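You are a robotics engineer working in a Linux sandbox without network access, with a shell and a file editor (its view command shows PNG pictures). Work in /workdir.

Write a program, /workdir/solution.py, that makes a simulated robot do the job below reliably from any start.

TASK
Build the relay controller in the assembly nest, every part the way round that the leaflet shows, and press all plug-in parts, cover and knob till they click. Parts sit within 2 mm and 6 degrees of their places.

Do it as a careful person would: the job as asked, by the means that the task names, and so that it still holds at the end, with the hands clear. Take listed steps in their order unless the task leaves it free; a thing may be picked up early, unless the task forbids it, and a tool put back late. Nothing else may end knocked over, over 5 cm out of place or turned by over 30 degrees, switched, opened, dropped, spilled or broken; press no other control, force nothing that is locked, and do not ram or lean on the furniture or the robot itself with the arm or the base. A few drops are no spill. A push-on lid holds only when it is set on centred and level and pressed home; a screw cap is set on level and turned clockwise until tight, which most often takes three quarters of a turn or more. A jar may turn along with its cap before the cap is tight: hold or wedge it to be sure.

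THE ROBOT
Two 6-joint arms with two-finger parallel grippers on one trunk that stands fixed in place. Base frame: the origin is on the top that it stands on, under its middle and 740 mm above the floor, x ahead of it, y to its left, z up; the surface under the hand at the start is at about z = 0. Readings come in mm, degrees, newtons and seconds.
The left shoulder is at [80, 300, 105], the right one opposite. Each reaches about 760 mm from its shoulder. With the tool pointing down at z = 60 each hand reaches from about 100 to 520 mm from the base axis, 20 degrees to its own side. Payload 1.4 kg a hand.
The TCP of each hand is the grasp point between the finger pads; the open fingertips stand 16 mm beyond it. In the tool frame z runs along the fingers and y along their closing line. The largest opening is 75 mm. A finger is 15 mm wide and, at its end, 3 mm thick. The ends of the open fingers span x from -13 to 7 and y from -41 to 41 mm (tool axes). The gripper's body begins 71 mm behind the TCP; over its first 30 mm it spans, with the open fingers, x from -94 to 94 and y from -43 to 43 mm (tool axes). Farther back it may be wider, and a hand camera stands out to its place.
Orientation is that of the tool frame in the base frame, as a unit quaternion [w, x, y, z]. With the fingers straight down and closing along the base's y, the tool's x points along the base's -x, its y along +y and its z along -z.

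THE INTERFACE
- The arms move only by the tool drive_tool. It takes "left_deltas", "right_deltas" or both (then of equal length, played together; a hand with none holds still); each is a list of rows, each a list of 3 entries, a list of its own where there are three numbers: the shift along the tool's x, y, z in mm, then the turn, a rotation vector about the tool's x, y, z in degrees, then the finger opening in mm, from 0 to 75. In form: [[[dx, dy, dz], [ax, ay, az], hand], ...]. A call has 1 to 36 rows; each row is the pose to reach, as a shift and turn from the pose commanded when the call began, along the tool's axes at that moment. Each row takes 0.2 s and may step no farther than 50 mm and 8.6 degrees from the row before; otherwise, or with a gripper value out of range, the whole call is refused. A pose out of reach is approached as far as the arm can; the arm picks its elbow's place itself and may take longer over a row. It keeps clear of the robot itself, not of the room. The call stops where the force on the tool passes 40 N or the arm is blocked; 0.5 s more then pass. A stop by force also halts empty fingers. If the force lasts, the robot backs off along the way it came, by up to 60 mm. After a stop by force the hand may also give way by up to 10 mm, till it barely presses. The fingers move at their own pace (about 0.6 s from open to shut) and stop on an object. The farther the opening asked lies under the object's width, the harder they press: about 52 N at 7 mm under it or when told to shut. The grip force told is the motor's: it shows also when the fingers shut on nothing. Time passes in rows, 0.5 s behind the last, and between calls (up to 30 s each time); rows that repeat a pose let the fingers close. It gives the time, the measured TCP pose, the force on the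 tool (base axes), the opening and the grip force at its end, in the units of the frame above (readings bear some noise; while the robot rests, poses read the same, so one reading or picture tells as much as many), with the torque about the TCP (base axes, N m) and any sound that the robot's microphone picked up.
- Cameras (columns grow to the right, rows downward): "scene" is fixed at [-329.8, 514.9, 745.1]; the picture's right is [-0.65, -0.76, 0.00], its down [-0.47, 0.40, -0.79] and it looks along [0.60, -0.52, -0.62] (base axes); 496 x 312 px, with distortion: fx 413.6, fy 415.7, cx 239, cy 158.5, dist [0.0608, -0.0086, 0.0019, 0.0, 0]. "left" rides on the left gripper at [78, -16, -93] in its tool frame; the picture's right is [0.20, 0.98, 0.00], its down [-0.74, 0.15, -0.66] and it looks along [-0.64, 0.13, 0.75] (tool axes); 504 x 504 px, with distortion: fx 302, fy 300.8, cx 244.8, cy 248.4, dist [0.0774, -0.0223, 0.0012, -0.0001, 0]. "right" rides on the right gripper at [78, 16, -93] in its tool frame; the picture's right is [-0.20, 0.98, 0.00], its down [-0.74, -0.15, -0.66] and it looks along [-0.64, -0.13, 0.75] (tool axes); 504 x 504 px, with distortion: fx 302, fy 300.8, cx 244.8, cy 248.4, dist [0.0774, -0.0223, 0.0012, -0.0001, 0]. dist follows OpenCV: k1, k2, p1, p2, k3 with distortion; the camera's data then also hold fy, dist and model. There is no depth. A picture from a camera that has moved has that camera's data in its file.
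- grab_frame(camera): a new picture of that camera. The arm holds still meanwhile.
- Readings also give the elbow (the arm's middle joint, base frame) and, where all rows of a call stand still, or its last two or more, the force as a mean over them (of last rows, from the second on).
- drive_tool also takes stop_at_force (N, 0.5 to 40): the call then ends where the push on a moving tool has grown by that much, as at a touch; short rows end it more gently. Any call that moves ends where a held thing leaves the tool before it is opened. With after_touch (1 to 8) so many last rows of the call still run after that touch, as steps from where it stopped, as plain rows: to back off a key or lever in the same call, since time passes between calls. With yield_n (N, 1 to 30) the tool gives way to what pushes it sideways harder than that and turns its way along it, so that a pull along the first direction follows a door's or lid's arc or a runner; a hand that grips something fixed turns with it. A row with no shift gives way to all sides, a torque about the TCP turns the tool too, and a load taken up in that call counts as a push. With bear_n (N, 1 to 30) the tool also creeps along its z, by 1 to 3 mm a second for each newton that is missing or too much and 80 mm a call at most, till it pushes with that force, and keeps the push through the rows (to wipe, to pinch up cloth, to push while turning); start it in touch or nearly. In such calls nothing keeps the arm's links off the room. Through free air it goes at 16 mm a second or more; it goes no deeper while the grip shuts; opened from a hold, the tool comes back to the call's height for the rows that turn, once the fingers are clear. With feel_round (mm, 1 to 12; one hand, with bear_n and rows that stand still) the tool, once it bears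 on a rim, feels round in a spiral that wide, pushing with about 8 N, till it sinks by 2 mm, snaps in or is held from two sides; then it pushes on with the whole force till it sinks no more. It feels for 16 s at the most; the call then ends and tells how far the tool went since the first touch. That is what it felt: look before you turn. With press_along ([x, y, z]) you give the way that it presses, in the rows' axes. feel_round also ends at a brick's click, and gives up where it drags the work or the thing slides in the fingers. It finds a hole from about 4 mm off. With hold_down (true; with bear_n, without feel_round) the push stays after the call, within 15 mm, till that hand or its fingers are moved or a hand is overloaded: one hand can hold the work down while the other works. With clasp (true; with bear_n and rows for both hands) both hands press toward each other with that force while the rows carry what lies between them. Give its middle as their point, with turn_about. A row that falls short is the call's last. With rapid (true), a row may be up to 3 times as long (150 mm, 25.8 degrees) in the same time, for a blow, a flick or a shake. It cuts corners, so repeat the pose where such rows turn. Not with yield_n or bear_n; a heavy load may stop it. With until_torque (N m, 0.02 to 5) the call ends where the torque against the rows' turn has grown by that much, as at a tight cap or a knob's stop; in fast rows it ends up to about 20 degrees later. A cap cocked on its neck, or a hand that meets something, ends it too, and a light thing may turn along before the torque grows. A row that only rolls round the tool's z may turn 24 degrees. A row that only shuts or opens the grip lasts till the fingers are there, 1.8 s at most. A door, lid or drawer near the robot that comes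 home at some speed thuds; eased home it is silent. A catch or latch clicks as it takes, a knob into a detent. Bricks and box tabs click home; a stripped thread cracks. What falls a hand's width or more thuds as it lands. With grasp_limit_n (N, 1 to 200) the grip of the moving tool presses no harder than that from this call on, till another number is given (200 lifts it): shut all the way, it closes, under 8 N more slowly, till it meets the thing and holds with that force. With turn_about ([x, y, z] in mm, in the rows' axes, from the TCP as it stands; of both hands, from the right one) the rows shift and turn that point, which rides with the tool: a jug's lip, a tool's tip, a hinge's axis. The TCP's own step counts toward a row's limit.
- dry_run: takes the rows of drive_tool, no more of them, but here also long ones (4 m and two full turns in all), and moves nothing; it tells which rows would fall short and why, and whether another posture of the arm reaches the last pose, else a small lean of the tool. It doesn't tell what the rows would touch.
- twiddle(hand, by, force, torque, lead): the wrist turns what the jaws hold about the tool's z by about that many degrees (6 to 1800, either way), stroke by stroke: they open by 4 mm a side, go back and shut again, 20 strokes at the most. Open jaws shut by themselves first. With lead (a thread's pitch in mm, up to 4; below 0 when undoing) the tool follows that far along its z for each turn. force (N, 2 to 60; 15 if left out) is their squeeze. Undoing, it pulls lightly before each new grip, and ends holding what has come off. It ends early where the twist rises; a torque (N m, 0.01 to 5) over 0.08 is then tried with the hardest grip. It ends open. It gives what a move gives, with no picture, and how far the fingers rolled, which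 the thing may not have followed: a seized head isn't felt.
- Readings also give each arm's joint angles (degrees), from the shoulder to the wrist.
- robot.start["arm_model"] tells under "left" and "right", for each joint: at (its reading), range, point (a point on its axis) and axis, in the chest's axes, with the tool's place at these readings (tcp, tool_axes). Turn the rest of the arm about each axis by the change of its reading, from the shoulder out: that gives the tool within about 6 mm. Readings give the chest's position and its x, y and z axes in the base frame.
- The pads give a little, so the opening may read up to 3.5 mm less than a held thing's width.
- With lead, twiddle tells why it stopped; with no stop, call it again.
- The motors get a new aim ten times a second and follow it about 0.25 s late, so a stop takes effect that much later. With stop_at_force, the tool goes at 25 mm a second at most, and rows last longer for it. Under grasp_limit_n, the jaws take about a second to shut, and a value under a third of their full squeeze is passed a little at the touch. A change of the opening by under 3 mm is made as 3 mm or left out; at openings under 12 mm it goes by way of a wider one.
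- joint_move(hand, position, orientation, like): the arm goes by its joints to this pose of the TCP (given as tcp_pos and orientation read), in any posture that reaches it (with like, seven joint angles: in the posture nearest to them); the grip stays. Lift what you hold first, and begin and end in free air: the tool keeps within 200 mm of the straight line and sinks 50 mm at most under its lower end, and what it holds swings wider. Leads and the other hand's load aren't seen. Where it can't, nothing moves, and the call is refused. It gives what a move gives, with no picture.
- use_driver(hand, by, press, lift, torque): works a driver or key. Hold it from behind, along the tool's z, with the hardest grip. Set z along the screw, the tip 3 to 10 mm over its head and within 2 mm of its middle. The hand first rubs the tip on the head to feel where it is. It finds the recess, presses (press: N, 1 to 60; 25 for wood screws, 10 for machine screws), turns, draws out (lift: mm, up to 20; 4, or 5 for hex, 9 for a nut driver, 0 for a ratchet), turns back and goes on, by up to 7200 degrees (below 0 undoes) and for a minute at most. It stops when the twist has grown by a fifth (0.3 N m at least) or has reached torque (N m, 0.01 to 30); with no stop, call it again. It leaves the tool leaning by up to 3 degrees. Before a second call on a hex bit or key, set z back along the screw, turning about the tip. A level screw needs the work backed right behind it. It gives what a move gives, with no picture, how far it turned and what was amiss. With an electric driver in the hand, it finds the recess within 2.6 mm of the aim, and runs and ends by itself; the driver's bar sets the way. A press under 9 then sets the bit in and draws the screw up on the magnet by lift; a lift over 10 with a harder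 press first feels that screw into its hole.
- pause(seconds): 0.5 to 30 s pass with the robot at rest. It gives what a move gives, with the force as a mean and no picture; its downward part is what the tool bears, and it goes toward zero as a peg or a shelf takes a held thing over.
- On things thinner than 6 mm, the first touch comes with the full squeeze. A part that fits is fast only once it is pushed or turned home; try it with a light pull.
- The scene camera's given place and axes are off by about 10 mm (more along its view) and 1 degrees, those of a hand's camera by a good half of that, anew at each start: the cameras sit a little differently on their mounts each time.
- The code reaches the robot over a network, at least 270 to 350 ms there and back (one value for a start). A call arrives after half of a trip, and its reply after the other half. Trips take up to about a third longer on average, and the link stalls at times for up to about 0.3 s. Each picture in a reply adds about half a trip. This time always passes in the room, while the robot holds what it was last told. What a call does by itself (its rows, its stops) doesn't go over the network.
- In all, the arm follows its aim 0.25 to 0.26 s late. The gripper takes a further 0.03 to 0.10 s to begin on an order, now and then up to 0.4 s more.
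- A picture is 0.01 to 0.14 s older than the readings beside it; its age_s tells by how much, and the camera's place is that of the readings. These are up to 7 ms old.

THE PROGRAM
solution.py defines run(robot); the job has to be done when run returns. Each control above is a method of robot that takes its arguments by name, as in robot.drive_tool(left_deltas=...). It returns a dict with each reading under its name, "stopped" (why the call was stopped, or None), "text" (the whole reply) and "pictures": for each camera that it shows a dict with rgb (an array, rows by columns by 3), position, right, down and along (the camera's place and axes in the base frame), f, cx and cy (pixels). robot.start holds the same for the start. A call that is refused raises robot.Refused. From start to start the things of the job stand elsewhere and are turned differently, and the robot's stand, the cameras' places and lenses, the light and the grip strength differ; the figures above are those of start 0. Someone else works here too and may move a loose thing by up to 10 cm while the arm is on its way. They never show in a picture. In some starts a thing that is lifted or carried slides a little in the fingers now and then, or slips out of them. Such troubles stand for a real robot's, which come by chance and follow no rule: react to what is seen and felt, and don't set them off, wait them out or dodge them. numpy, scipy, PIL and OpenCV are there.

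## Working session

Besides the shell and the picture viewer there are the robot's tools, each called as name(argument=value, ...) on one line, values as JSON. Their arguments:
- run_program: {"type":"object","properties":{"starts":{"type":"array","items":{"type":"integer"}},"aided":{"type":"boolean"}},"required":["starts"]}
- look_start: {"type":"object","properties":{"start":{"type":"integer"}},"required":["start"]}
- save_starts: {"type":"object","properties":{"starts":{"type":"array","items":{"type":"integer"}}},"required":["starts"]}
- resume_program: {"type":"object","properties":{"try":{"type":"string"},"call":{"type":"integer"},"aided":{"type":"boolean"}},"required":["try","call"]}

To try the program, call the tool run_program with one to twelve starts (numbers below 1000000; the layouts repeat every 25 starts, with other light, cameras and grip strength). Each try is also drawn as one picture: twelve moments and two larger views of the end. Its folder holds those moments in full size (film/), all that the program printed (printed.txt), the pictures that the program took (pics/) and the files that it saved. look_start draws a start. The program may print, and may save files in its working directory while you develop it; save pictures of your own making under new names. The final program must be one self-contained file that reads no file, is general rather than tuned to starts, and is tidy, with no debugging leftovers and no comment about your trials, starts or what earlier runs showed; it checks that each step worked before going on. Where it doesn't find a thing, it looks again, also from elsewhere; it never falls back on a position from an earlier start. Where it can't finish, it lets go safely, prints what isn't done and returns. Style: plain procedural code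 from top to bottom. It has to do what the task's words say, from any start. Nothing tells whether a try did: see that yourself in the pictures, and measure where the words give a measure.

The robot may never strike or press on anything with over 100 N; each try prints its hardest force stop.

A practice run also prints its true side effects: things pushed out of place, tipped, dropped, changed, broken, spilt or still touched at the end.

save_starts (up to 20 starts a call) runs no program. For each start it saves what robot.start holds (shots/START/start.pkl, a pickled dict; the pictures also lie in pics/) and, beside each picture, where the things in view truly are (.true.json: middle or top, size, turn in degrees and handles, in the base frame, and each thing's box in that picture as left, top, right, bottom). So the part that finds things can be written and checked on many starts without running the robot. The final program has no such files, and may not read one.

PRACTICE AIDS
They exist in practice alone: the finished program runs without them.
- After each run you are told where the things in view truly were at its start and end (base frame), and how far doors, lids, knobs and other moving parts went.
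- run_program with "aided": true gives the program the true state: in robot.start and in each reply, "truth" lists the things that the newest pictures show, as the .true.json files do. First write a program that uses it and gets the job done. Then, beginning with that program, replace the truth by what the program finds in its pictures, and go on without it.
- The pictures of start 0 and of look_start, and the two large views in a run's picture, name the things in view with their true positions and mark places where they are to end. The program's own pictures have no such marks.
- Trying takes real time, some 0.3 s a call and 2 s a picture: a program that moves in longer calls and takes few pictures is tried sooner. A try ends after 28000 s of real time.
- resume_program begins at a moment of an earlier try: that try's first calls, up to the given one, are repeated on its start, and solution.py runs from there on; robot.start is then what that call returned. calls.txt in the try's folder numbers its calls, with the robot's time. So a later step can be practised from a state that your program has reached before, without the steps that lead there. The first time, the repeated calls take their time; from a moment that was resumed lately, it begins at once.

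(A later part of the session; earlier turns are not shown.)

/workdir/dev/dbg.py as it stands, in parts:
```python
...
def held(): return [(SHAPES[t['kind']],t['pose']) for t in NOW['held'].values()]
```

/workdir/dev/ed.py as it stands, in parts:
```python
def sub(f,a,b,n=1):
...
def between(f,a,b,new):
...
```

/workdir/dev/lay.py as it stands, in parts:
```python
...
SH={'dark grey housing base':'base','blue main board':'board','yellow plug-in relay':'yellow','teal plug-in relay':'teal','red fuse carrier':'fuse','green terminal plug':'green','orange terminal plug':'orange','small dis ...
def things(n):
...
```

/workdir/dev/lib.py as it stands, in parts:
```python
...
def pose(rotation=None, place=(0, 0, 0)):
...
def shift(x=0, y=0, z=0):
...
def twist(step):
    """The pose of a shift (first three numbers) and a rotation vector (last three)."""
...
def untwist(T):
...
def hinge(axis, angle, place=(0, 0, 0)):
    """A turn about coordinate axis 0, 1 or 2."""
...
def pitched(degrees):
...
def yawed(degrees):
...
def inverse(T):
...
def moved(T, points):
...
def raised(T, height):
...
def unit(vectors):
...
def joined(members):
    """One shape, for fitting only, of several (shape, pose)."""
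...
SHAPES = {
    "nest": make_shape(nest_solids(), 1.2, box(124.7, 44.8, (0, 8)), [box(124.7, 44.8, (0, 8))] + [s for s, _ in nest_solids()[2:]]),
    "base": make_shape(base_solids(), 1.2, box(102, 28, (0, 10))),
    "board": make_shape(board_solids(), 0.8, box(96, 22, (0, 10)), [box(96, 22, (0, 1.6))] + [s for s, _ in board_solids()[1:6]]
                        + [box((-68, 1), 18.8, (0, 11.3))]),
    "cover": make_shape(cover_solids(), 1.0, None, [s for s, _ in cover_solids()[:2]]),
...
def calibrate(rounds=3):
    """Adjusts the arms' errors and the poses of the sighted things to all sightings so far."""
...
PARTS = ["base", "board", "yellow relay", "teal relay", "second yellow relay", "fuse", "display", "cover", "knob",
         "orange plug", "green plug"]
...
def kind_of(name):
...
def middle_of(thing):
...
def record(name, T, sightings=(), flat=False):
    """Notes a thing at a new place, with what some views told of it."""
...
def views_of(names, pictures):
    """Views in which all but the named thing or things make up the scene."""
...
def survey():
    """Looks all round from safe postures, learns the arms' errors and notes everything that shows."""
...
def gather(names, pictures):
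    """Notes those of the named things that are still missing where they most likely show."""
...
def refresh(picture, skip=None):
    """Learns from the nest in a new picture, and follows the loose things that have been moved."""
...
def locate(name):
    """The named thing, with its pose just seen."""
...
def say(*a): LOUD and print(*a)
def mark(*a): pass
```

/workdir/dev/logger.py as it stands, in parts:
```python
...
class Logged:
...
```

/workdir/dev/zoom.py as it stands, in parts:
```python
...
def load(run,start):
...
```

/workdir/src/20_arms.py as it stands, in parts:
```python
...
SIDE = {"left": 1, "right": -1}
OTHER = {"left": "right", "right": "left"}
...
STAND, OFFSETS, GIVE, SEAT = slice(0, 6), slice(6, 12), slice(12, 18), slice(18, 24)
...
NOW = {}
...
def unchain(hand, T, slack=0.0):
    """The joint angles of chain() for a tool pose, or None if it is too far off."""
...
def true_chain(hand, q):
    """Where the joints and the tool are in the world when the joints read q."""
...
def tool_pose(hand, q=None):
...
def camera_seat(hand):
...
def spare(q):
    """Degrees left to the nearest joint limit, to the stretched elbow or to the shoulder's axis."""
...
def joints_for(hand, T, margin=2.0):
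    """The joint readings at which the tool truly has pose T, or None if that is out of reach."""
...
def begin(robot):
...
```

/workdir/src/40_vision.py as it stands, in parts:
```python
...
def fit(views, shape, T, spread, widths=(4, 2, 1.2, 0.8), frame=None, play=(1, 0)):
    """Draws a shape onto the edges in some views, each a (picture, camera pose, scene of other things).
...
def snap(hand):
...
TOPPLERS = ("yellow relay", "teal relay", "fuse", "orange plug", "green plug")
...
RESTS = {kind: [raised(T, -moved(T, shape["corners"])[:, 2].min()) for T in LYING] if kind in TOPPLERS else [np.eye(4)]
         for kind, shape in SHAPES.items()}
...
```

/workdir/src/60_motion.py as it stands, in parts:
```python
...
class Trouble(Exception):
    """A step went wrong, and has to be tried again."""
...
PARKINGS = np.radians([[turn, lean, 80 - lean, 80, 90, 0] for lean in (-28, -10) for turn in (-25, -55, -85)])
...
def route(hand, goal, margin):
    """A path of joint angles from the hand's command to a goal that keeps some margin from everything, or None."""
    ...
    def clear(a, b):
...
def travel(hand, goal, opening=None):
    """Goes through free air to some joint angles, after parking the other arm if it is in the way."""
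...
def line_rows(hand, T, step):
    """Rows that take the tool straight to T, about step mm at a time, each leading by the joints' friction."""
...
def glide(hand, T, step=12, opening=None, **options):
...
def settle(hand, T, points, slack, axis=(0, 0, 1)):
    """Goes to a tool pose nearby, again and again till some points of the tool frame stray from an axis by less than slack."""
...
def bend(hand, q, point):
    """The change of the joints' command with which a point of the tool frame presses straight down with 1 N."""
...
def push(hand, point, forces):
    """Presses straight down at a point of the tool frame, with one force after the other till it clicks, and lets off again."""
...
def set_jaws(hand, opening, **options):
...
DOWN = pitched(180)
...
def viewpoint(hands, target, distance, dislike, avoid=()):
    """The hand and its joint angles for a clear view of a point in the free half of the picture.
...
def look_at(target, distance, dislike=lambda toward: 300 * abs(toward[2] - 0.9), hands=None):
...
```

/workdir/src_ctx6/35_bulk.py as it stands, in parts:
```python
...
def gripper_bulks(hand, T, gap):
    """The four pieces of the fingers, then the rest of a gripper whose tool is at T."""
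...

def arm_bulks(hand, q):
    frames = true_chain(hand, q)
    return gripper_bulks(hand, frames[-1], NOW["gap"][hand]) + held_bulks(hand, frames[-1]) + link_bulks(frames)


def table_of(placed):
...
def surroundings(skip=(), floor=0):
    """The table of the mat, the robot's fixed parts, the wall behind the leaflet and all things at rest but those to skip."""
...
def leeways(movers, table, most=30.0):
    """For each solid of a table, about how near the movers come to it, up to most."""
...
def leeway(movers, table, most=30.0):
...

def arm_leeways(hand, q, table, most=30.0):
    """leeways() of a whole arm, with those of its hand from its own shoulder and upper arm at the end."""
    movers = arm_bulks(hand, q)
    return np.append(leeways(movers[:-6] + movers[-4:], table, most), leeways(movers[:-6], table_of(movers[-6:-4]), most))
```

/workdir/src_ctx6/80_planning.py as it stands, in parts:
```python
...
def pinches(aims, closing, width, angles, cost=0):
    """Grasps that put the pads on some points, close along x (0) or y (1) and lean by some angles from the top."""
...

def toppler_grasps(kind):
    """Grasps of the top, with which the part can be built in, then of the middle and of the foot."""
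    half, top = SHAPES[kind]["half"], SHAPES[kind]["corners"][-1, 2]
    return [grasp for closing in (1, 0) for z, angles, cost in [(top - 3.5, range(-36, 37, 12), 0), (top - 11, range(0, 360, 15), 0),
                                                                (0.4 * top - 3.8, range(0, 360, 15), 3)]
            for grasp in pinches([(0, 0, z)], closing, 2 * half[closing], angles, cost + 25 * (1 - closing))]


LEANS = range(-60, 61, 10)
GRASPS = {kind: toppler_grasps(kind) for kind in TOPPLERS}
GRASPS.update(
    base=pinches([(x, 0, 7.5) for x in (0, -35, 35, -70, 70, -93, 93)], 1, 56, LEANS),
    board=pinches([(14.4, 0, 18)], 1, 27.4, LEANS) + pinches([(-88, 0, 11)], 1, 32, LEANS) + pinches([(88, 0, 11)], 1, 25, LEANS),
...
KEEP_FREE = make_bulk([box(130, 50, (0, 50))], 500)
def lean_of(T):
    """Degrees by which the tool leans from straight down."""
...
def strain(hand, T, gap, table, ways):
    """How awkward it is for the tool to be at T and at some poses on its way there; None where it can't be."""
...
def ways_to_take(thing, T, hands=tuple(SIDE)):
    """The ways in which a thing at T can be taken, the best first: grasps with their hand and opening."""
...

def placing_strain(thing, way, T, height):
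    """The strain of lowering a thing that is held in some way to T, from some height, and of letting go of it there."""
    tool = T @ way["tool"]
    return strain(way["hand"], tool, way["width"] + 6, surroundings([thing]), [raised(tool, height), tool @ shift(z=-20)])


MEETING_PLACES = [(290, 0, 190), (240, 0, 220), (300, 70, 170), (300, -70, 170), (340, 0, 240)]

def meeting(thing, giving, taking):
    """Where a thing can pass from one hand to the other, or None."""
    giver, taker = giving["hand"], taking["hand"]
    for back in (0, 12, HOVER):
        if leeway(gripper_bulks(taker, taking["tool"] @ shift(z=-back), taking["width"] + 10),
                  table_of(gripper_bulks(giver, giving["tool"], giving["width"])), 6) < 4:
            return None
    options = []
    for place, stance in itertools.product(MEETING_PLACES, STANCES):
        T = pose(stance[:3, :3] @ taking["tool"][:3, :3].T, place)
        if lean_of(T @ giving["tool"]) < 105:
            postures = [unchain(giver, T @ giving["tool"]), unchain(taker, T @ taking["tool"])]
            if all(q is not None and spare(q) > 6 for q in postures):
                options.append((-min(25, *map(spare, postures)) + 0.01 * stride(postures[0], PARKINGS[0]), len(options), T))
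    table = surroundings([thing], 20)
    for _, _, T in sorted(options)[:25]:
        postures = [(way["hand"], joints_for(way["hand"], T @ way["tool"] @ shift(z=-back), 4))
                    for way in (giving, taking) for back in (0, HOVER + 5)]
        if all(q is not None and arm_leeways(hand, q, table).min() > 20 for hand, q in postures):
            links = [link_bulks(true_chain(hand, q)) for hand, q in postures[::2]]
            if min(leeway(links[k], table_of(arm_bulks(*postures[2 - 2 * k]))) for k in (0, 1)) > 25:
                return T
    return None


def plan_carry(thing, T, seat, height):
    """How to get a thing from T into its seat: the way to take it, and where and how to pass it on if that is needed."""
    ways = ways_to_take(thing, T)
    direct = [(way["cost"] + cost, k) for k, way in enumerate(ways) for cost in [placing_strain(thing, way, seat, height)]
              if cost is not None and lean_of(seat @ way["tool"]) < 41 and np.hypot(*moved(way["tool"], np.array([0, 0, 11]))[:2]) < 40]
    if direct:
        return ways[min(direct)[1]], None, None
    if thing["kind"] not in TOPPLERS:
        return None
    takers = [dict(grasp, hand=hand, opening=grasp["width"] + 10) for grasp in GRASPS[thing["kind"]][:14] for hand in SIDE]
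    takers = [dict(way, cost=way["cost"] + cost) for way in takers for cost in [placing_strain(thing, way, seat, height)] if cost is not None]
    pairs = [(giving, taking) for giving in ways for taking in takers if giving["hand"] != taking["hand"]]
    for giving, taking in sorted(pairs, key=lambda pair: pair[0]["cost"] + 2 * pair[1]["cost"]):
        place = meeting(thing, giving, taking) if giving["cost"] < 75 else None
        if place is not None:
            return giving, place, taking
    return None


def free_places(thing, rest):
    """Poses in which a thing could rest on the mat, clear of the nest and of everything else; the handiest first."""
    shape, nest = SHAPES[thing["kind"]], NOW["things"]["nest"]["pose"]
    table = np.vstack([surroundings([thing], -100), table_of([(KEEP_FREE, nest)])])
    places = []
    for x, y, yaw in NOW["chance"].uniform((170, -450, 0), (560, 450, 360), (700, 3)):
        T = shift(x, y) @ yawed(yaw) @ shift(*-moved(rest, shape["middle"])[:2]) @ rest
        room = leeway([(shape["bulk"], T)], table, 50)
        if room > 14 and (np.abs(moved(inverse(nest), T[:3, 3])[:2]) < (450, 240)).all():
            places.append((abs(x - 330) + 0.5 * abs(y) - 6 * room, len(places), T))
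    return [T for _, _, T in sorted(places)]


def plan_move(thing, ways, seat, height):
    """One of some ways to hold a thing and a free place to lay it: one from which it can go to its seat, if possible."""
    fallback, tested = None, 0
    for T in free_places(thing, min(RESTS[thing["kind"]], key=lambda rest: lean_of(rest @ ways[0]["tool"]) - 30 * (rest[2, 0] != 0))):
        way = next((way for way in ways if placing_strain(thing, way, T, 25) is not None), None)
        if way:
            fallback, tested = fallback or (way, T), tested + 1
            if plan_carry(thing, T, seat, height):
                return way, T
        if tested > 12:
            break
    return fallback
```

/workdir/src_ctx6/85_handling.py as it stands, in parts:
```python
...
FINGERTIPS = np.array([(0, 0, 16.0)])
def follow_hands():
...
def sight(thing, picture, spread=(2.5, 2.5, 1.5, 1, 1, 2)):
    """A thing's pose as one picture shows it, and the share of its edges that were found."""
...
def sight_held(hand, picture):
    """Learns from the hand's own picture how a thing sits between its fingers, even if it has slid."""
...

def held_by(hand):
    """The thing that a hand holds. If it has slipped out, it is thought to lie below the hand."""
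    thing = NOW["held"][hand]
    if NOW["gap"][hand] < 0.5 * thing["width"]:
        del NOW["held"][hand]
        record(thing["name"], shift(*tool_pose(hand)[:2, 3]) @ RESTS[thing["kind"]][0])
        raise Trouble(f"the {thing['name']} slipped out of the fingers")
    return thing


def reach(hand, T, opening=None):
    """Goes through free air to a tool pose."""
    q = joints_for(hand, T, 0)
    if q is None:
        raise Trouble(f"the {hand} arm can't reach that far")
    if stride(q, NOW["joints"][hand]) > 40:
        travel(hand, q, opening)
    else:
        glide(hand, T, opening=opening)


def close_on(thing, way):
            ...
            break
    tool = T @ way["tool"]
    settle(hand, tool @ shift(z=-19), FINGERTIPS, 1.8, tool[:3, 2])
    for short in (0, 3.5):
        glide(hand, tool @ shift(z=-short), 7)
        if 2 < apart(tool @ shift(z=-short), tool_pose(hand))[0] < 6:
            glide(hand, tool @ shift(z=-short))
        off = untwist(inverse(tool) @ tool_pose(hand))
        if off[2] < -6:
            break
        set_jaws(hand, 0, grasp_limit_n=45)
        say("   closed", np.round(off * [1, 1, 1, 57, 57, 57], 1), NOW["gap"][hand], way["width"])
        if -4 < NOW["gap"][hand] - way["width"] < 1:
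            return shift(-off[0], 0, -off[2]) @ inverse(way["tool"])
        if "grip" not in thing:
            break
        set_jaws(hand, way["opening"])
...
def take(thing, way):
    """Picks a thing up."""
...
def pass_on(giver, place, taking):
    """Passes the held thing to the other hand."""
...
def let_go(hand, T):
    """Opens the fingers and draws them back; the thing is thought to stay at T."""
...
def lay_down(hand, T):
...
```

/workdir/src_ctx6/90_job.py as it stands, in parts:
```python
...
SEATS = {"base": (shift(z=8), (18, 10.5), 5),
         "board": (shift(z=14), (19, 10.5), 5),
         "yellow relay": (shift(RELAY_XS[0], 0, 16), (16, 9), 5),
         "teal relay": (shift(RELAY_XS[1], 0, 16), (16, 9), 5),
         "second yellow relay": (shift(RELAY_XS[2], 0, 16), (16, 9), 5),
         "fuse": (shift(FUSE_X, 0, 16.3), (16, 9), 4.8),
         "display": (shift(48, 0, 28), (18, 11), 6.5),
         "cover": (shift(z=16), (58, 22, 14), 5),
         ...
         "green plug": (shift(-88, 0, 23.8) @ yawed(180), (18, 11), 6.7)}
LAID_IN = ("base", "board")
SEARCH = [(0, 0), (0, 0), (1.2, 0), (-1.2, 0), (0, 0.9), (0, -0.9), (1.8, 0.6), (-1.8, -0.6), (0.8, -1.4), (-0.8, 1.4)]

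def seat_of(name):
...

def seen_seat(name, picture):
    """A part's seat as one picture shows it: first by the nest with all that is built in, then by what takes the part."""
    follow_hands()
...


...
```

```bash
cd /workdir/dev; python - <<'E'
from ed import *
between('80_planning.py','def toppler_grasps(','LEANS = ','''def toppler_grasps(kind):
    """Grasps of the top, with which the part can be built in, then of the middle and of the foot, then from top to foot."""
    half, top = SHAPES[kind]["half"], SHAPES[kind]["corners"][-1, 2]
    grasps = [grasp for closing in (1, 0)
              for z, angles, cost in [(top - 3.5, range(-36, 37, 9), 0), (top - 1.5, range(-36, 37, 9), 10),
                                      (top - 11, range(0, 360, 15), 0), (0.4 * top - 3.8, range(0, 360, 15), 3)]
              for grasp in pinches([(0, 0, z)], closing, 2 * half[closing], angles, cost + 25 * (1 - closing))]
    return grasps + [dict(grasp, tool=shift(0, 10 if kind == "fuse" else 6.5, top / 2) @ hinge(0, np.pi / 2) @ grasp["tool"])
                     for grasp in pinches([(0, 0, 0)], 1, top, range(0, 360, 15), 80)]


''')
between('80_planning.py','def placing_strain(','MEETING_PLACES','''def way_held(hand):
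    thing = NOW["held"][hand]
    return dict(hand=hand, tool=inverse(thing["grip"]), width=thing["width"], cost=0, held=True)


def placing_strain(thing, way, T, height):
    """The strain of lowering a thing that is held in some way to T, from some height, and of letting go of it there."""
    tool = T @ way["tool"]
    return strain(way["hand"], tool, way["width"] + 6, surroundings([thing]), [raised(tool, height), tool @ shift(z=-20)])


def seating_strain(thing, way, seat, height):
    """The strain of building a thing in, or None if it can't be built in as it is held."""
    tool, pads, lenient = seat @ way["tool"], moved(way["tool"], np.array([0, 0, 11])), "held" in way
    if lean_of(tool) > 38 + 8 * lenient or np.hypot(*pads[:2]) > 37 + 8 * lenient:
        return None
    room = leeway(gripper_bulks(way["hand"], tool, way["width"] - 3)[:4], surroundings([thing]), 4)
    cost = placing_strain(thing, way, seat, height) if room > 1.8 - 1.5 * lenient else None
    return cost if cost is None else cost + 8 * (4 - room)


''')
sub('80_planning.py','''table_of(gripper_bulks(giver, giving["tool"], giving["width"])), 6) < 4:''','''table_of(gripper_bulks(giver, giving["tool"], giving["width"])), 6) < (2.5 if "held" in giving else 4):''')
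between('80_planning.py','def plan_carry(','def free_places(','''def plan_carry(thing, ways, seat, height):
    """One of some ways to hold a thing that gets it into its seat, and where and how to pass it on if that is needed."""
    direct = [(way["cost"] + cost, k) for k, way in enumerate(ways) for cost in [seating_strain(thing, way, seat, height)] if cost is not None]
    if direct:
        return ways[min(direct)[1]], None, None
    ways = [way for way in ways if way["cost"] < 75]
    if thing["kind"] not in TOPPLERS or not ways:
        return None
    takers = [dict(grasp, hand=hand, opening=grasp["width"] + 10) for grasp in GRASPS[thing["kind"]][:36] for hand in SIDE]
    takers = [dict(way, cost=way["cost"] + cost + NOW["chance"].uniform(0, NOW["doubt"] / 2))
              for way in takers for cost in [seating_strain(thing, way, seat, height)] if cost is not None]
    pairs = [(giving, taking) for giving in ways for taking in takers if giving["hand"] != taking["hand"]]
    for giving, taking in sorted(pairs, key=lambda pair: pair[0]["cost"] + 2 * pair[1]["cost"])[:400]:
        place = meeting(thing, giving, taking)
        if place is not None:
            return giving, place, taking
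    return None


''')
between('80_planning.py','def plan_move(',None,'''def plan_move(thing, ways, seat, height):
    """One of some ways to hold a thing and a free place to lay it: one from which it can go to its seat, if possible."""
    fallback, tested = None, 0
    for T in free_places(thing, min(RESTS[thing["kind"]], key=lambda rest: lean_of(rest @ ways[0]["tool"]) - 30 * (rest[2, 0] != 0))):
        way = next((way for way in ways if placing_strain(thing, way, T, 25) is not None), None)
        if way:
            fallback, tested = fallback or (way, T), tested + 1
            if plan_carry(thing, ways_to_take(thing, T), seat, height):
                return way, T
        if tested > 12:
            break
    return fallback


def top_of(thing):
    """The spot on a thing to press on."""
    shape, T = SHAPES[thing["kind"]], thing["pose"]
    spot = {"board": (14.4, 0, 26.3), "display": (0, 11, 20.3)}.get(thing["kind"])
    return moved(T, np.array(spot)) if spot else np.append(middle_of(thing)[:2], moved(T, shape["corners"])[:, 2].max())


def plan_touch(thing, spot, step, leans):
    """The best hand and tool pose that put the shut fingertips on a spot of a thing and can then go some step, or None."""
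    table, own = surroundings([thing]), table_of([(SHAPES[thing["kind"]]["bulk"], thing["pose"])])
    options = []
    for hand, lean, bearing, roll in itertools.product(SIDE, leans, (0, -20, 20, -50, 50, -90, 90, 180), range(0, 360, 30)):
        heading = np.degrees(np.arctan2(spot[1] - 300 * SIDE[hand], spot[0] - 60))
        T = shift(*spot) @ yawed(heading + bearing) @ pitched(-lean) @ yawed(roll) @ DOWN @ shift(z=-16)
        q = unchain(hand, T)
        if q is not None and spare(q) > -3:
            options.append((0.5 * lean + 2 * max(0, 15 - spare(q)) + NOW["chance"].uniform(0, 1 + NOW["doubt"]), hand, T))
    for _, hand, T in sorted(options, key=lambda option: option[0]):
        tools = [raised(T, 3), raised(T, 20), shift(*step) @ raised(T, 3)]
        postures = [joints_for(hand, tool, 1) for tool in tools]
        if (all(q is not None and arm_leeways(hand, q, table, 5, 0).min() > 3 for q in postures)
                and leeway(gripper_bulks(hand, raised(T, 7), 0), own) > 0):
            return hand, T
    return None


def plan_drag(thing):
    """A hand, a pose of its shut fingertips on a thing, and a step that drags the thing toward the open mat; or None."""
    bulk, T, table = SHAPES[thing["kind"]]["bulk"], thing["pose"], surroundings([thing], -100)
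    room, steps = leeways([(bulk, T)], table, 6), []
    for angle, length in itertools.product(np.radians(range(0, 360, 20)), (40, 75)):
        step = length * np.array([np.cos(angle), np.sin(angle), 0])
        if all((leeways([(bulk, shift(*step * part) @ T)], table, 6) > room - 1).all() for part in (0.25, 0.5, 0.75, 1)):
            reach = min(np.linalg.norm((middle_of(thing) + step)[:2] - (80, 300 * side)) for side in (-1, 1))
            steps.append((abs(reach - 350) - leeway([(bulk, shift(*step) @ T)], table, 70) + NOW["chance"].uniform(0, NOW["doubt"]), step))
    for _, step in sorted(steps, key=lambda option: option[0])[:8]:
        touch = plan_touch(thing, top_of(thing) - 3 * unit(step), step, (0, 15, 30, 42, 50, 56, 62, 68, 75))
        if touch:
            return *touch, step
    return None
''')
sub('35_bulk.py','''def arm_bulks(hand, q):
    frames = true_chain(hand, q)
    return gripper_bulks(hand, frames[-1], NOW["gap"][hand]) +''','''def arm_bulks(hand, q, gap=None):
    frames = true_chain(hand, q)
    return gripper_bulks(hand, frames[-1], NOW["gap"][hand] if gap is None else gap) +''')
sub('35_bulk.py','def arm_leeways(hand, q, table, most=30.0):','def arm_leeways(hand, q, table, most=30.0, gap=None):')
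sub('35_bulk.py','    movers = arm_bulks(hand, q)\n','    movers = arm_bulks(hand, q, gap)\n')
# ---- handling
between('85_handling.py','def held_by(','def reach(','''def held_by(hand):
    """The thing that a hand holds. If it has slipped out, it is thought to lie below the hand."""
    thing = NOW["held"][hand]
    if NOW["gap"][hand] < 0.5 * thing["width"]:
        T, table = tool_pose(hand) @ thing["grip"], surroundings()
        del NOW["held"][hand]
        if T[2, 2] < 0.9:
            T = shift(*T[:3, 3]) @ RESTS[thing["kind"]][0]
        while leeway([(SHAPES[thing["kind"]]["bulk"], T)], table) > 0.5:
            T = raised(T, -1)
        record(thing["name"], T)
        raise Trouble(f"the {thing['name']} slipped out of the fingers")
    return thing


''')
sub('85_handling.py','        if off[2] < -6:\n','        if off[2] < -6 or abs(off[0]) > 4.5:\n')
s=open('/workdir/src/85_handling.py').read()
s+='''

def drag(thing, hand, T, step):
    """Presses on a thing with the shut fingertips and pulls it along."""
    reach(hand, raised(T, 20), 0)
    seen, quality = sight(thing, snap(hand))
    if quality < 0.3:
        raise Trouble(f"the {thing['name']} isn't where it was")
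    T = shift(*(seen - thing["pose"])[:3] @ np.append(SHAPES[thing["kind"]]["middle"], 1)) @ T
    settle(hand, raised(T, 9), FINGERTIPS, 2)
    glide(hand, T, 4)
    rows = line_rows(hand, shift(*step) @ tool_pose(hand), 5)
    rows = [(rows[0], force) for force in (2, 4, 6, 8)] + [(q, 8) for q in rows] + [(rows[-1], force) for force in (8, 5, 2, 0)]
    send({hand: [q + force * bend(hand, q, FINGERTIPS[0]) for q, force in rows]})
    record(thing["name"], shift(*0.85 * step) @ thing["pose"])
    glide(hand, tool_pose(hand) @ shift(z=-20) @ shift(*inverse(T)[:3, 2] * 15))
'''
open('/workdir/src/85_handling.py','w').write(s)
between('90_job.py','def seen_seat(',None,'''def anchor(name, picture):
    """Corrects where an arm is thought to stand, so that a part's seat lies where its picture shows it; tells if it shows.

    The fit goes first by the nest with all that is built in, then by what takes the part.
    """
    nest, learnt = NOW["things"]["nest"]["pose"], NOW["learnt"][picture["hand"]]
    built = [part for part in PARTS if NOW["things"].get(part, {}).get("built")]
    stages = [(["nest"] + built, (2.5, 2.5, 1.5, 0.5, 0.5, 0.7), (7, 4, 2.5, 1.4, 0.8)),
              (built[1:] or built, (0.7, 0.7, 0.3, 0.1, 0.1, 0.3), (2, 1.3, 0.8))]
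    for names, spread, widths in stages[:1 + bool(built)]:
        follow_hands()
        shape = joined([(SHAPES[kind_of(each)], inverse(nest) @ NOW["things"][each]["pose"]) for each in names])
        T, quality, sightings = fit(views_of(names, [picture]), shape, nest, spread, widths, pose(None, seat_of(name)[:3, 3]))
        say("   anchor", picture["hand"], "q %.2f" % quality, sightings and round(sightings[0]["found"]), (inverse(seat_of(name)) @ T @ SEATS[name][0])[:3, 3])
        if quality < 0.4 or sightings[0]["found"] < 40:
            return names[0] != "nest"
        learnt[STAND] = untwist(nest @ inverse(T) @ twist(learnt[STAND]))
    return True


def post_watch(hand, name):
    """Puts the free hand's camera where it sees a part's seat from the side, as one camera can't judge depth."""
    seat, grip = seat_of(name), NOW["held"][hand]["grip"]
    postures = [NOW["joints"][hand], joints_for(hand, seat @ inverse(grip), -2)]
    own = unit((seat @ inverse(grip) @ camera_seat(hand) - seat)[:3, 3])

    def dislike(toward):
        return 900 * max(0, toward @ own - 0.45) + 500 * abs(toward @ seat[:3, 0]) + 600 * abs(toward[2] - 0.6)

    avoid = [bulk for q in postures if q is not None for bulk in arm_bulks(hand, q)]
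    travel(*viewpoint([OTHER[hand]], seat[:3, 3], 190, dislike, avoid), 0)


def watch(hand, name):
    """Learns from both cameras how far the held part is from its seat; gives that sideways and upward, at most."""
    pictures = [snap(hand), snap(OTHER[hand])]
    sight_held(hand, pictures[0])
    pictures = [picture for picture in pictures if anchor(name, picture)]
    if not pictures:
        raise Trouble(f"the seat of the {name} isn't where it was")
    follow_hands()
    thing, seat = NOW["held"][hand], seat_of(name)
    shape = SHAPES[thing["kind"]]
    T, quality, sightings = fit(views_of(name, pictures), shape, thing["pose"], (2, 2, 2, 1, 1, 1), (5, 3, 1.8, 1.2, 0.8), play=(0.25, 2.5))
    say("   watch", [round(s["found"] / s["sought"], 2) for s in sightings], "fix", (inverse(thing["pose"]) @ T)[:3, 3],
        "misfit", np.round(untwist(inverse(seat) @ T) * [1, 1, 1, 57, 57, 57], 1))
    thing.update(pose=T, grip=inverse(tool_pose(hand)) @ T)
    underside = shape["corners"][::2] * (name != "knob")
    off = moved(T, underside) - moved(seat, underside)
    return np.linalg.norm(off[:, :2], axis=1).max(), off[:, 2].max()


def ways_to_hold(thing):
    return [way_held(hand) for hand in NOW["held"]] or ways_to_take(thing, thing["pose"])


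def put_aside(thing):
    """Lays a part on a free place, from which it can be built in; if the fingers can't get round it, drags it a little."""
    name, ways = thing["name"], ways_to_hold(thing)[:12]
    move = ways and plan_move(thing, ways, seat_of(name), SEATS[name][1][0])
    pull = not move and not NOW["held"] and plan_drag(thing)
    say("move", name, move and (move[0]["hand"], move[0].get("cost"), move[1][:3, 3]), pull and (pull[0], lean_of(pull[1]), pull[2]))
    if pull:
        drag(thing, *pull)
    elif move:
        if not NOW["held"]:
            take(thing, move[0])
        lay_down(move[0]["hand"], move[1])
    else:
        raise Trouble(f"the {name} can't be moved")


def clear_nest():
    """Moves the parts that lie on the nest or against it."""
    nest = NOW["things"]["nest"]
    for _ in range(6):
        picture = look_at(middle_of(nest), 260)
        refresh(picture)
        gather(PARTS, [picture])
        zone = table_of([(KEEP_FREE, nest["pose"])])

        def in_the_way(name):
            return leeway([(SHAPES[kind_of(name)]["bulk"], NOW["things"][name]["pose"])], zone) < 0

        names = [name for name in PARTS[1:] if name in NOW["things"] and in_the_way(name)]
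        if not names:
            return
        for name in names:
            thing = locate(name)
            if in_the_way(name):
                put_aside(thing)
    raise Trouble("the nest can't be cleared")


def fetch(name):
    """Gets a part into a hand that can build it in, by way of the other hand or of another place if need be; gives that hand."""
    for _ in range(10):
        thing = NOW["things"][name] if NOW["held"] else locate(name)
        way, place, taking = plan_carry(thing, ways_to_hold(thing), seat_of(name), SEATS[name][1][0]) or (None, None, None)
        say("carry", name, way and (way["hand"], round(way["cost"])), taking and round(taking["cost"]))
        if way is None:
            put_aside(thing)
        elif not NOW["held"]:
            mark("plan " + name)
            take(thing, way)
        elif taking:
            pass_on(way["hand"], place, taking)
        else:
            return way["hand"]
    raise Trouble(f"the {name} can't be brought to its seat")


def insert(hand, name):
    """Sets the held part down on its seat, here and there till it sinks in; then presses it home and lets go of it."""
    thing, seat, (_, heights, entered) = held_by(hand), seat_of(name), SEATS[name]
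    underside = SHAPES[thing["kind"]]["corners"][::2]
    reach(hand, raised(seat, heights[0]) @ inverse(thing["grip"]))
    post_watch(hand, name)
    for attempt, offset in enumerate(SEARCH):
        aim = seat @ shift(*offset)
        for height in heights[-1 if attempt else 0:]:
            watch(hand, name)
            settle(hand, raised(aim, height) @ inverse(thing["grip"]), moved(thing["grip"], underside), 0.9 if height == heights[-1] else 2.5)
        mark("lined " + name)
        glide(hand, raised(aim, -1.5) @ inverse(thing["grip"]), 3)
        sideways, upward = watch(hand, name)
        for _ in range(2 if upward < entered or sideways < 2 or attempt % 2 else 0):
            if not NOW["clicks"]:
                push(hand, moved(thing["grip"], np.zeros(3)), [8] if name in LAID_IN else [22, 28, 32])
                sideways, upward = (0, 0) if NOW["clicks"] else watch(hand, name)
            if upward > entered or name in LAID_IN:
                break
        if NOW["clicks"] or sideways < 3 and upward < (3 if name in LAID_IN else entered - 1):
            let_go(hand, seat)["built"] = True
            return
        glide(hand, raised(tool_pose(hand), heights[-1] + 1 - upward), 4)
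    glide(hand, raised(tool_pose(hand), heights[0] - heights[-1]))
    raise Trouble(f"the {name} doesn't go in")


def press_home(name):
    """Presses on a part in its seat with the shut fingertips."""
    thing = NOW["things"][name]
    touch = plan_touch(thing, top_of(thing), (0, 0, 0), (0, 12, 24))
    if touch is None:
        raise Trouble(f"the {name} can't be pressed")
    hand, T = touch
    reach(hand, raised(T, 20), 0)
    anchor(name, snap(hand))
    settle(hand, raised(T, 8), FINGERTIPS, 1.5)
    glide(hand, T, 4)
    push(hand, FINGERTIPS[0], [22, 28, 32])
    glide(hand, raised(T, 20))


def build_in(name):
    """Takes the next step with a part; tells whether it is now built in for good."""
    if NOW["things"].get(name, {}).get("built"):
        press_home(name)
    else:
        if name == "base":
            clear_nest()
        hand = fetch(name)
        mark("held " + name)
        NOW["clicks"] = 0
        insert(hand, name)
    return name in LAID_IN or NOW["clicks"] > 0


def free_hands():
    """Lays aside what is still held."""
    for hand in list(NOW["held"]):
        set_jaws(hand, 0)
        put_aside(held_by(hand))


def assemble(name):
    for attempt in range(ATTEMPTS):
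        try:
            NOW["doubt"] = 12 * attempt
            calibrate()
            free_hands()
            if build_in(name):
                mark("built " + name)
                return True
        except (Trouble, NOW["robot"].Refused) as trouble:
            say("TROUBLE", trouble)
            mark("trouble " + name)
    return False
''')
sub('90_job.py','"display": (shift(48, 0, 28), (18, 11), 6.5)','"display": (shift(48, 0, 29.5), (17, 9.5), 5.3)')
sub('90_job.py','LAID_IN = ("base", "board")','LAID_IN = ("base", "board")\nATTEMPTS = 4')
E
cat > ../exp/full.py <<'E'
class Capped(BaseException): pass
_send=send
def send(*a,**k):
    if NOW['reply']['t']>CAP: raise Capped()
    return _send(*a,**k)
CAP=1300
def run(robot):
    robot=Logged(robot)
    try:
        begin(robot); survey(); mark('survey')
        for name in PARTS:
            if not assemble(name):
                say('LEFT',name); break
        for hand in SIDE: travel(hand,PARKINGS[0])
    except Capped: say('CAPPED')
    except Exception: say(_tb.format_exc())
    mark('end')
E
cat > t_plan.py <<'E'
from dbg import *
import lay; lay.SH['rework bin']='bin'
from lay import things
import pickle
KIND={'yellow':'yellow relay','teal':'teal relay','green':'green plug','orange':'orange plug'}
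def setup(n,seed=0):
    class R: start=pickle.load(open(f'/workdir/shots/{n}/start.pkl','rb'))
    begin(R); ch=np.random.default_rng(seed)
    for h in SIDE: NOW['joints'][h]=NOW['command'][h]=PARKINGS[0]; NOW['gap'][h]=0
    for k,t in things(n):
        kind=KIND.get(k,k); name=kind if kind not in NOW['things'] else 'second '+kind
        x,y,z=t['centre']; yaw=t['yaw']
        if kind in TOPPLERS:
            rest=RESTS[kind][ch.integers(2)]; T=shift(x,y,max(t['foot_top_z'][0],z-7.5))@yawed(yaw)@shift(*-moved(rest,SHAPES[kind]['corners'].mean(0))[:2])@rest
        else: T=shift(x,y,t['foot_top_z'][0])@yawed(yaw)@shift(4.35*(kind=='base'))
        record(name,T)
    tray=NOW['things']['tray']['pose']
    if 'leaflet' in NOW['things']:
        l=NOW['things']['leaflet']['pose']
        if l[:3,0]@tray[:3,0]<0: tray=tray@yawed(180)
    elif tray[0,1]<0: tray=tray@yawed(180)
    record('nest',tray@shift(-270))
    if 'leaflet' not in NOW['things']: record('leaflet',tray@shift(-250,300))
def aside(name,log):
    th=NOW['things'][name]; ways=ways_to_take(th,th['pose'])[:12]
    mv=ways and plan_move(th,ways,seat_of(name),SEATS[name][1][0])
    if mv: log.append('move' +('z' if mv[0]['cost']>=80 else '')); record(name,mv[1]); return True
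    d=plan_drag(th)
    if d: log.append('drag%d'%lean_of(d[1])); record(name,shift(*.85*d[2])@th['pose']); return True
    log.append('STUCK')
def post(name,way):
    hand=way['hand']; th=NOW['things'][name]; th.update(grip=inverse(way['tool']),width=way['width']); NOW['held'][hand]=th
    NOW['joints'][hand]=joints_for(hand,raised(seat_of(name),SEATS[name][1][0])@way['tool']); NOW['gap'][hand]=way['width']; follow_hands(); got=[]
    lib.travel=lambda h,q,o=None: got.append((h,q))
    try:
        post_watch(hand,name); h,q=got[0]; eye=(inverse(seat_of(name))@tool_pose(h,q)@camera_seat(h))[:3,3]; own=(way['tool']@camera_seat(hand))[:3,3]
        r=(np.linalg.norm(eye),np.degrees(np.arccos(unit(eye)@unit(own))),np.degrees(np.arcsin(unit(eye)[2])),abs(unit(eye)[0]),route(h,q,8) is not None)
    except Trouble: r=(0,0,0,0,0)
    NOW['held'].clear(); NOW['joints'][hand]=PARKINGS[0]; NOW['gap'][hand]=0; return r
if __name__=='__main__':
  for n in map(int,sys.argv[1:]):
    setup(n); nest=NOW['things']['nest']['pose']; out=[]; zone=table_of([(KEEP_FREE,nest)]); t00=time.time(); V=[]; C=[]
    for name in PARTS[1:]:
        log=[]
        while name in NOW['things'] and len(log)<4 and leeway([(SHAPES[kind_of(name)]['bulk'],NOW['things'][name]['pose'])],zone)<0 and aside(name,log): pass
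        if log and log!=['move']: out.append('clear %s:%s'%(name,','.join(log)))
    for name in PARTS:
        t0=time.time(); log=[]
        if name not in NOW['things']: out.append(name+'?'); record(name,shift(0,0,0)@free_places(dict(kind=kind_of(name)),RESTS[kind_of(name)][0])[0])
        p=middle_of(NOW['things'][name])
        for _ in range(6):
            th=NOW['things'][name]; plan=plan_carry(th,ways_to_take(th,th['pose']),seat_of(name),SEATS[name][1][0])
            if plan or not aside(name,log): break
        if log or time.time()-t0>8: out.append('%s(%d,%d):%s %.0fs'%(name,*p[:2],','.join(log),time.time()-t0))
        if plan: w=plan[2] or plan[0]; V.append(post(name,w)); C.append(round(seating_strain(th,w,seat_of(name),SEATS[name][1][0])))
        record(name,seat_of(name))['built']=True
    V=np.array(V); print(n,'%.0fs'%(time.time()-t00),'; '.join(out),'| view far %d angle %d elev %d x %.1f routes %d'%(V[:,0].max(),V[:,1].min(),V[:,2].max(),V[:,3].max(),V[:,4].min()),C,flush=True)
E
cd ..; ./build.sh exp/full.py; cd dev; (timeout 550 python t_plan.py 0 2 4 6 8 10 12 14 16 18 20 22 24 > /tmp/p0.txt 2>&1 & timeout 550 python t_plan.py 1 3 5 7 9 11 13 15 17 19 21 23 > /tmp/p1.txt 2>&1; wait); cat /tmp/p0.txt /tmp/p1.txt
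```

```text
0 15s clear fuse:drag0,drag0,drag0,drag0; display(401,-479):move 1s; green plug(175,-241):movez 1s | view far 361 angle 0 elev 41 x 0.7 routes 0 [31, 6, 5, 5, 5, 19, 19, 12, 27, 21, 11]
2 7s fuse(95,-119):movez 1s; display(344,-206):move 1s; cover(775,286):drag50,move 1s | view far 361 angle 0 elev 55 x 0.9 routes 0 [16, 0, 0, 13, 22, 20, 0, 3, 12, 5, 5]
4 5s board(650,398):move 0s; fuse?; green plug(258,72):movez 1s | view far 361 angle 0 elev 55 x 0.9 routes 0 [16, 0, 16, 13, 7, 20, 0, 18, 0, 5, 5]
6 7s base(171,75):move 2s; board(399,302):move 1s; yellow relay(539,-391):move 1s | view far 361 angle 56 elev 46 x 0.8 routes 1 [17, 6, 5, 10, 5, 16, 0, 12, 27, 21, 5]
8 6s clear yellow relay:movez; clear teal relay:movez; fuse(53,-94):movez 1s; cover(799,255):drag62,move 1s | view far 361 angle 0 elev 55 x 0.8 routes 0 [19, 15, 0, 22, 22, 20, 0, 5, 0, 0, 1]
10 8s fuse?; cover(622,215):move 1s; knob(311,-157):move 2s; green plug(482,124):move 1s | view far 361 angle 0 elev 51 x 0.9 routes 0 [16, 0, 0, 13, 7, 20, 0, 5, 6, 0, 1]
12 8s second yellow relay?; cover(540,592):move 1s; knob(435,125):move 2s; orange plug(430,257):movez 1s; green plug(115,185):movez 1s | view far 361 angle 0 elev 41 x 0.8 routes 0 [16, 0, 0, 5, 5, 9, 0, 20, 18, 0, 0]
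14 6s cover(709,204):move 1s; green plug(353,284):move 1s | view far 361 angle 0 elev 55 x 0.7 routes 0 [19, 29, 5, 22, 22, 42, 24, 5, 6, 0, 5]
16 6s fuse(282,254):move 1s; cover(665,295):move 1s | view far 361 angle 0 elev 45 x 0.9 routes 0 [19, 29, 0, 13, 7, 42, 6, 5, 6, 0, 1]
18 7s clear yellow relay:movez; board(618,335):move 0s; cover(783,263):drag56,move 1s; orange plug(23,97):move 1s; green plug(529,171):movez 1s | view far 361 angle 0 elev 38 x 0.8 routes 0 [16, 0, 0, 5, 0, 15, 0, 7, 12, 0, 1]
20 8s base(178,236):move 1s; yellow relay(573,-301):movez 1s; teal relay?; fuse(91,-143):movez 1s; display(152,17):move 1s; orange plug(150,-243):drag14 1s | view far 361 angle 65 elev 48 x 0.8 routes 1 [30, 0, 8, 24, 0, 35, 0, 12, 7, 5, 10]
22 7s cover(495,267):move 1s; knob(216,-142):move 2s | view far 361 angle 64 elev 41 x 0.8 routes 1 [16, 6, 5, 5, 5, 16, 0, 18, 12, 17, 11]
24 6s cover(752,252):drag50,move 1s; green plug(364,-219):move 1s | view far 361 angle 0 elev 55 x 0.8 routes 0 [19, 15, 5, 22, 22, 20, 6, 5, 12, 0, 1]
1 5s green plug? | view far 361 angle 56 elev 38 x 0.8 routes 1 [32, 0, 5, 0, 0, 15, 6, 9, 0, 11, 33]
3 10s clear yellow relay:movez; teal relay(110,192):movez 1s; cover(772,282):drag50,drag42,drag29,move 1s; knob(231,-240):move 2s; orange plug(179,222):move 2s | view far 361 angle 0 elev 47 x 0.9 routes 0 [19, 29, 0, 13, 7, 42, 0, 3, 6, 0, 5]
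5 6s clear fuse:movez; green plug(397,278):move 1s | view far 361 angle 0 elev 38 x 0.7 routes 0 [16, 0, 0, 0, 0, 27, 8, 12, 10, 11, 0]
7 6s fuse(431,90):move 1s; cover(768,303):move 0s; green plug(310,274):move 1s | view far 361 angle 0 elev 55 x 0.9 routes 0 [16, 15, 5, 13, 22, 20, 0, 3, 12, 0, 5]
9 10s base(230,137):move 2s; teal relay(762,-305):drag50,drag42,drag29 1s; second yellow relay(475,-469):movez 1s; fuse(445,-343):movez 1s; display(781,-450):drag68,drag62,drag50,move 1s; knob(744,-120):drag62,drag42,drag42,drag29 1s; orange plug(534,-196):move 1s | view far 361 angle 0 elev 45 x 0.7 routes 0 [30, 0, 16, 25, 0, 16, 18, 16, 18, 11, 11]
11 6s second yellow relay?; orange plug(98,-115):movez 1s; green plug(220,-122):move 1s | view far 361 angle 60 elev 41 x 0.8 routes 1 [16, 6, 5, 5, 5, 19, 0, 12, 0, 11, 5]
13 5s teal relay(199,-302):movez 1s | view far 361 angle 64 elev 41 x 0.8 routes 1 [16, 6, 5, 21, 5, 27, 0, 12, 15, 17, 5]
15 7s base(264,378):move 1s; display(278,-406):move 1s; green plug(145,-239):drag14,move 1s | view far 361 angle 53 elev 41 x 0.8 routes 1 [16, 0, 8, 0, 0, 15, 6, 12, 7, 5, 11]
17 6s cover(805,235):drag62,drag50,drag42,drag29 1s | view far 361 angle 0 elev 55 x 0.8 routes 0 [16, 29, 0, 22, 7, 20, 6, 27, 0, 0, 1]
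19 6s display(491,-232):move 1s | view far 361 angle 0 elev 38 x 0.7 routes 0 [32, 0, 16, 0, 0, 15, 10, 0, 6, 0, 0]
21 6s teal relay?; cover(797,282):drag56,drag42,drag42,drag29,drag14 1s | view far 361 angle 0 elev 51 x 0.8 routes 0 [16, 38, 11, 16, 7, 20, 0, 3, 0, 0, 5]
23 10s clear green plug:drag0,drag0; base(177,164):move 1s; knob(405,-289):move 2s | view far 361 angle 0 elev 55 x 0.8 routes 0 [16, 3, 0, 0, 0, 15, 0, 12, 6, 11, 5]
```

```bash
cd /workdir/dev; cat > t_post.py <<'E'
from t_plan import *
for n in map(int,sys.argv[1:]):
    setup(n); nest=NOW['things']['nest']['pose']
    for name in PARTS: NOW['things'].pop(name,None)
    print(n,nest[:2,3])
    for name in PARTS:
        th=record(name,shift(0,0,-500)); seat=seat_of(name); h=SEATS[name][1][0]; line=''
        for hand in SIDE:
            G=GRASPS[th['kind']][:36] if th['kind'] in TOPPLERS else GRASPS[th['kind']]
            W=sorted([(c+g['cost'],k) for k,g in enumerate(G) for c in [seating_strain(th,dict(g,hand=hand),seat,h)] if c is not None])
            if W: line+='  %s c%3d '%(hand[0],W[0][0])+' d%3d ang%3d el%3d x%.1f r%d'%post(name,dict(G[W[0][1]],hand=hand))
            else: line+='  %s none'%hand[0]+' '*26
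        print('  %-20s'%name,line); record(name,seat)['built']=True
E
python t_post.py 0 2 9
```

```text
0 [300. -70.]
  base                   l c 27  d361 ang 71 el 41 x0.3 r1  r c 16  d360 ang 79 el 24 x0.4 r1
  board                  l c 10  d361 ang 64 el 41 x0.3 r1  r c  4  d256 ang 80 el 24 x0.4 r1
  yellow relay           l c  4  d361 ang 79 el 37 x0.7 r1  r c  0  d190 ang 76 el 40 x0.7 r0
  teal relay             l c  5  d256 ang 67 el 38 x0.3 r1  r c 21  d256 ang 77 el 38 x0.3 r1
  second yellow relay    l c  5  d256 ang 67 el 38 x0.3 r1  r c 21  d256 ang 77 el 38 x0.3 r1
  fuse                   l c 19  d361 ang 66 el 41 x0.3 r1  r c 34  d256 ang 83 el 38 x0.3 r1
  display                l c 11  d190 ang100 el 37 x0.7 r1  r c  0  d360 ang 87 el 37 x0.8 r1
  cover                  l c 11  d361 ang 81 el 36 x0.4 r1  r c  5  d361 ang 68 el 36 x0.4 r1
  knob                   l c 11  d190 ang100 el 37 x0.7 r1  r c  0  d256 ang 88 el 34 x0.8 r1
  orange plug            l c 21  d190 ang 94 el 37 x0.7 r1  r c 10  d256 ang 60 el 30 x0.3 r1
  green plug             l c 15  d256 ang 72 el 38 x0.3 r1  r c  5  d256 ang 67 el 38 x0.3 r1
2 [374.92 162.92]
  base                   l c 16  d360 ang 36 el 38 x0.4 r1  r none                          
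  board                  l c  4  d  0 ang  0 el  0 x0.0 r0  r c 33  d256 ang 63 el 55 x0.0 r1
  yellow relay           l c  0  d190 ang 22 el 37 x0.7 r1  r none                          
  teal relay             l c 12  d361 ang 80 el 25 x0.9 r1  r c 21  d256 ang 62 el 55 x0.0 r1
  second yellow relay    l c  7  d361 ang 83 el 29 x0.8 r1  r c 21  d256 ang 62 el 55 x0.0 r1
  fuse                   l c 20  d360 ang 74 el 38 x0.4 r1  r c 34  d256 ang 63 el 55 x0.0 r1
  display                l c  0  d361 ang 94 el 29 x0.8 r1  r c 11  d256 ang 77 el 37 x0.3 r1
  cover                  l c  2  d  0 ang  0 el  0 x0.0 r0  r c 23  d361 ang 63 el 34 x0.0 r1
  knob                   l c  0  d361 ang 94 el 29 x0.8 r1  r c 11  d189 ang 73 el 51 x0.3 r1
  orange plug            l c  0  d361 ang 84 el 37 x0.7 r1  r c 15  d256 ang 73 el 37 x0.3 r1
  green plug             l c  1  d256 ang 14 el 45 x0.6 r1  r none                          
9 [ 403.08 -191.08]
  base                   l none                            r c 16  d360 ang 36 el 38 x0.4 r1
  board                  l none                            r c  4  d360 ang 37 el 38 x0.4 r1
  yellow relay           l c 16  d189 ang 82 el 32 x0.3 r1  r c  0  d190 ang 22 el 37 x0.7 r1
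  teal relay             l c 35  d361 ang 62 el 34 x0.0 r1  r c  0  d190 ang 22 el 37 x0.7 r1
  second yellow relay    l none                            r c  0  d190 ang 22 el 37 x0.7 r1
  fuse                   l none                            r c 15  d190 ang 21 el 37 x0.7 r1
  display                l none                            r c  0  d256 ang 18 el 37 x0.7 r1
  cover                  l c 51  d190 ang 53 el 30 x0.3 r1  r c  6  d360 ang 38 el 38 x0.4 r1
  knob                   l none                            r c  4  d361 ang 86 el 37 x0.7 r1
  orange plug            l none                            r c  5  d256 ang 10 el 45 x0.6 r1
  green plug             l c 15  d256 ang 73 el 37 x0.3 r1  r c  0  d360 ang 76 el 41 x0.7 r1
```

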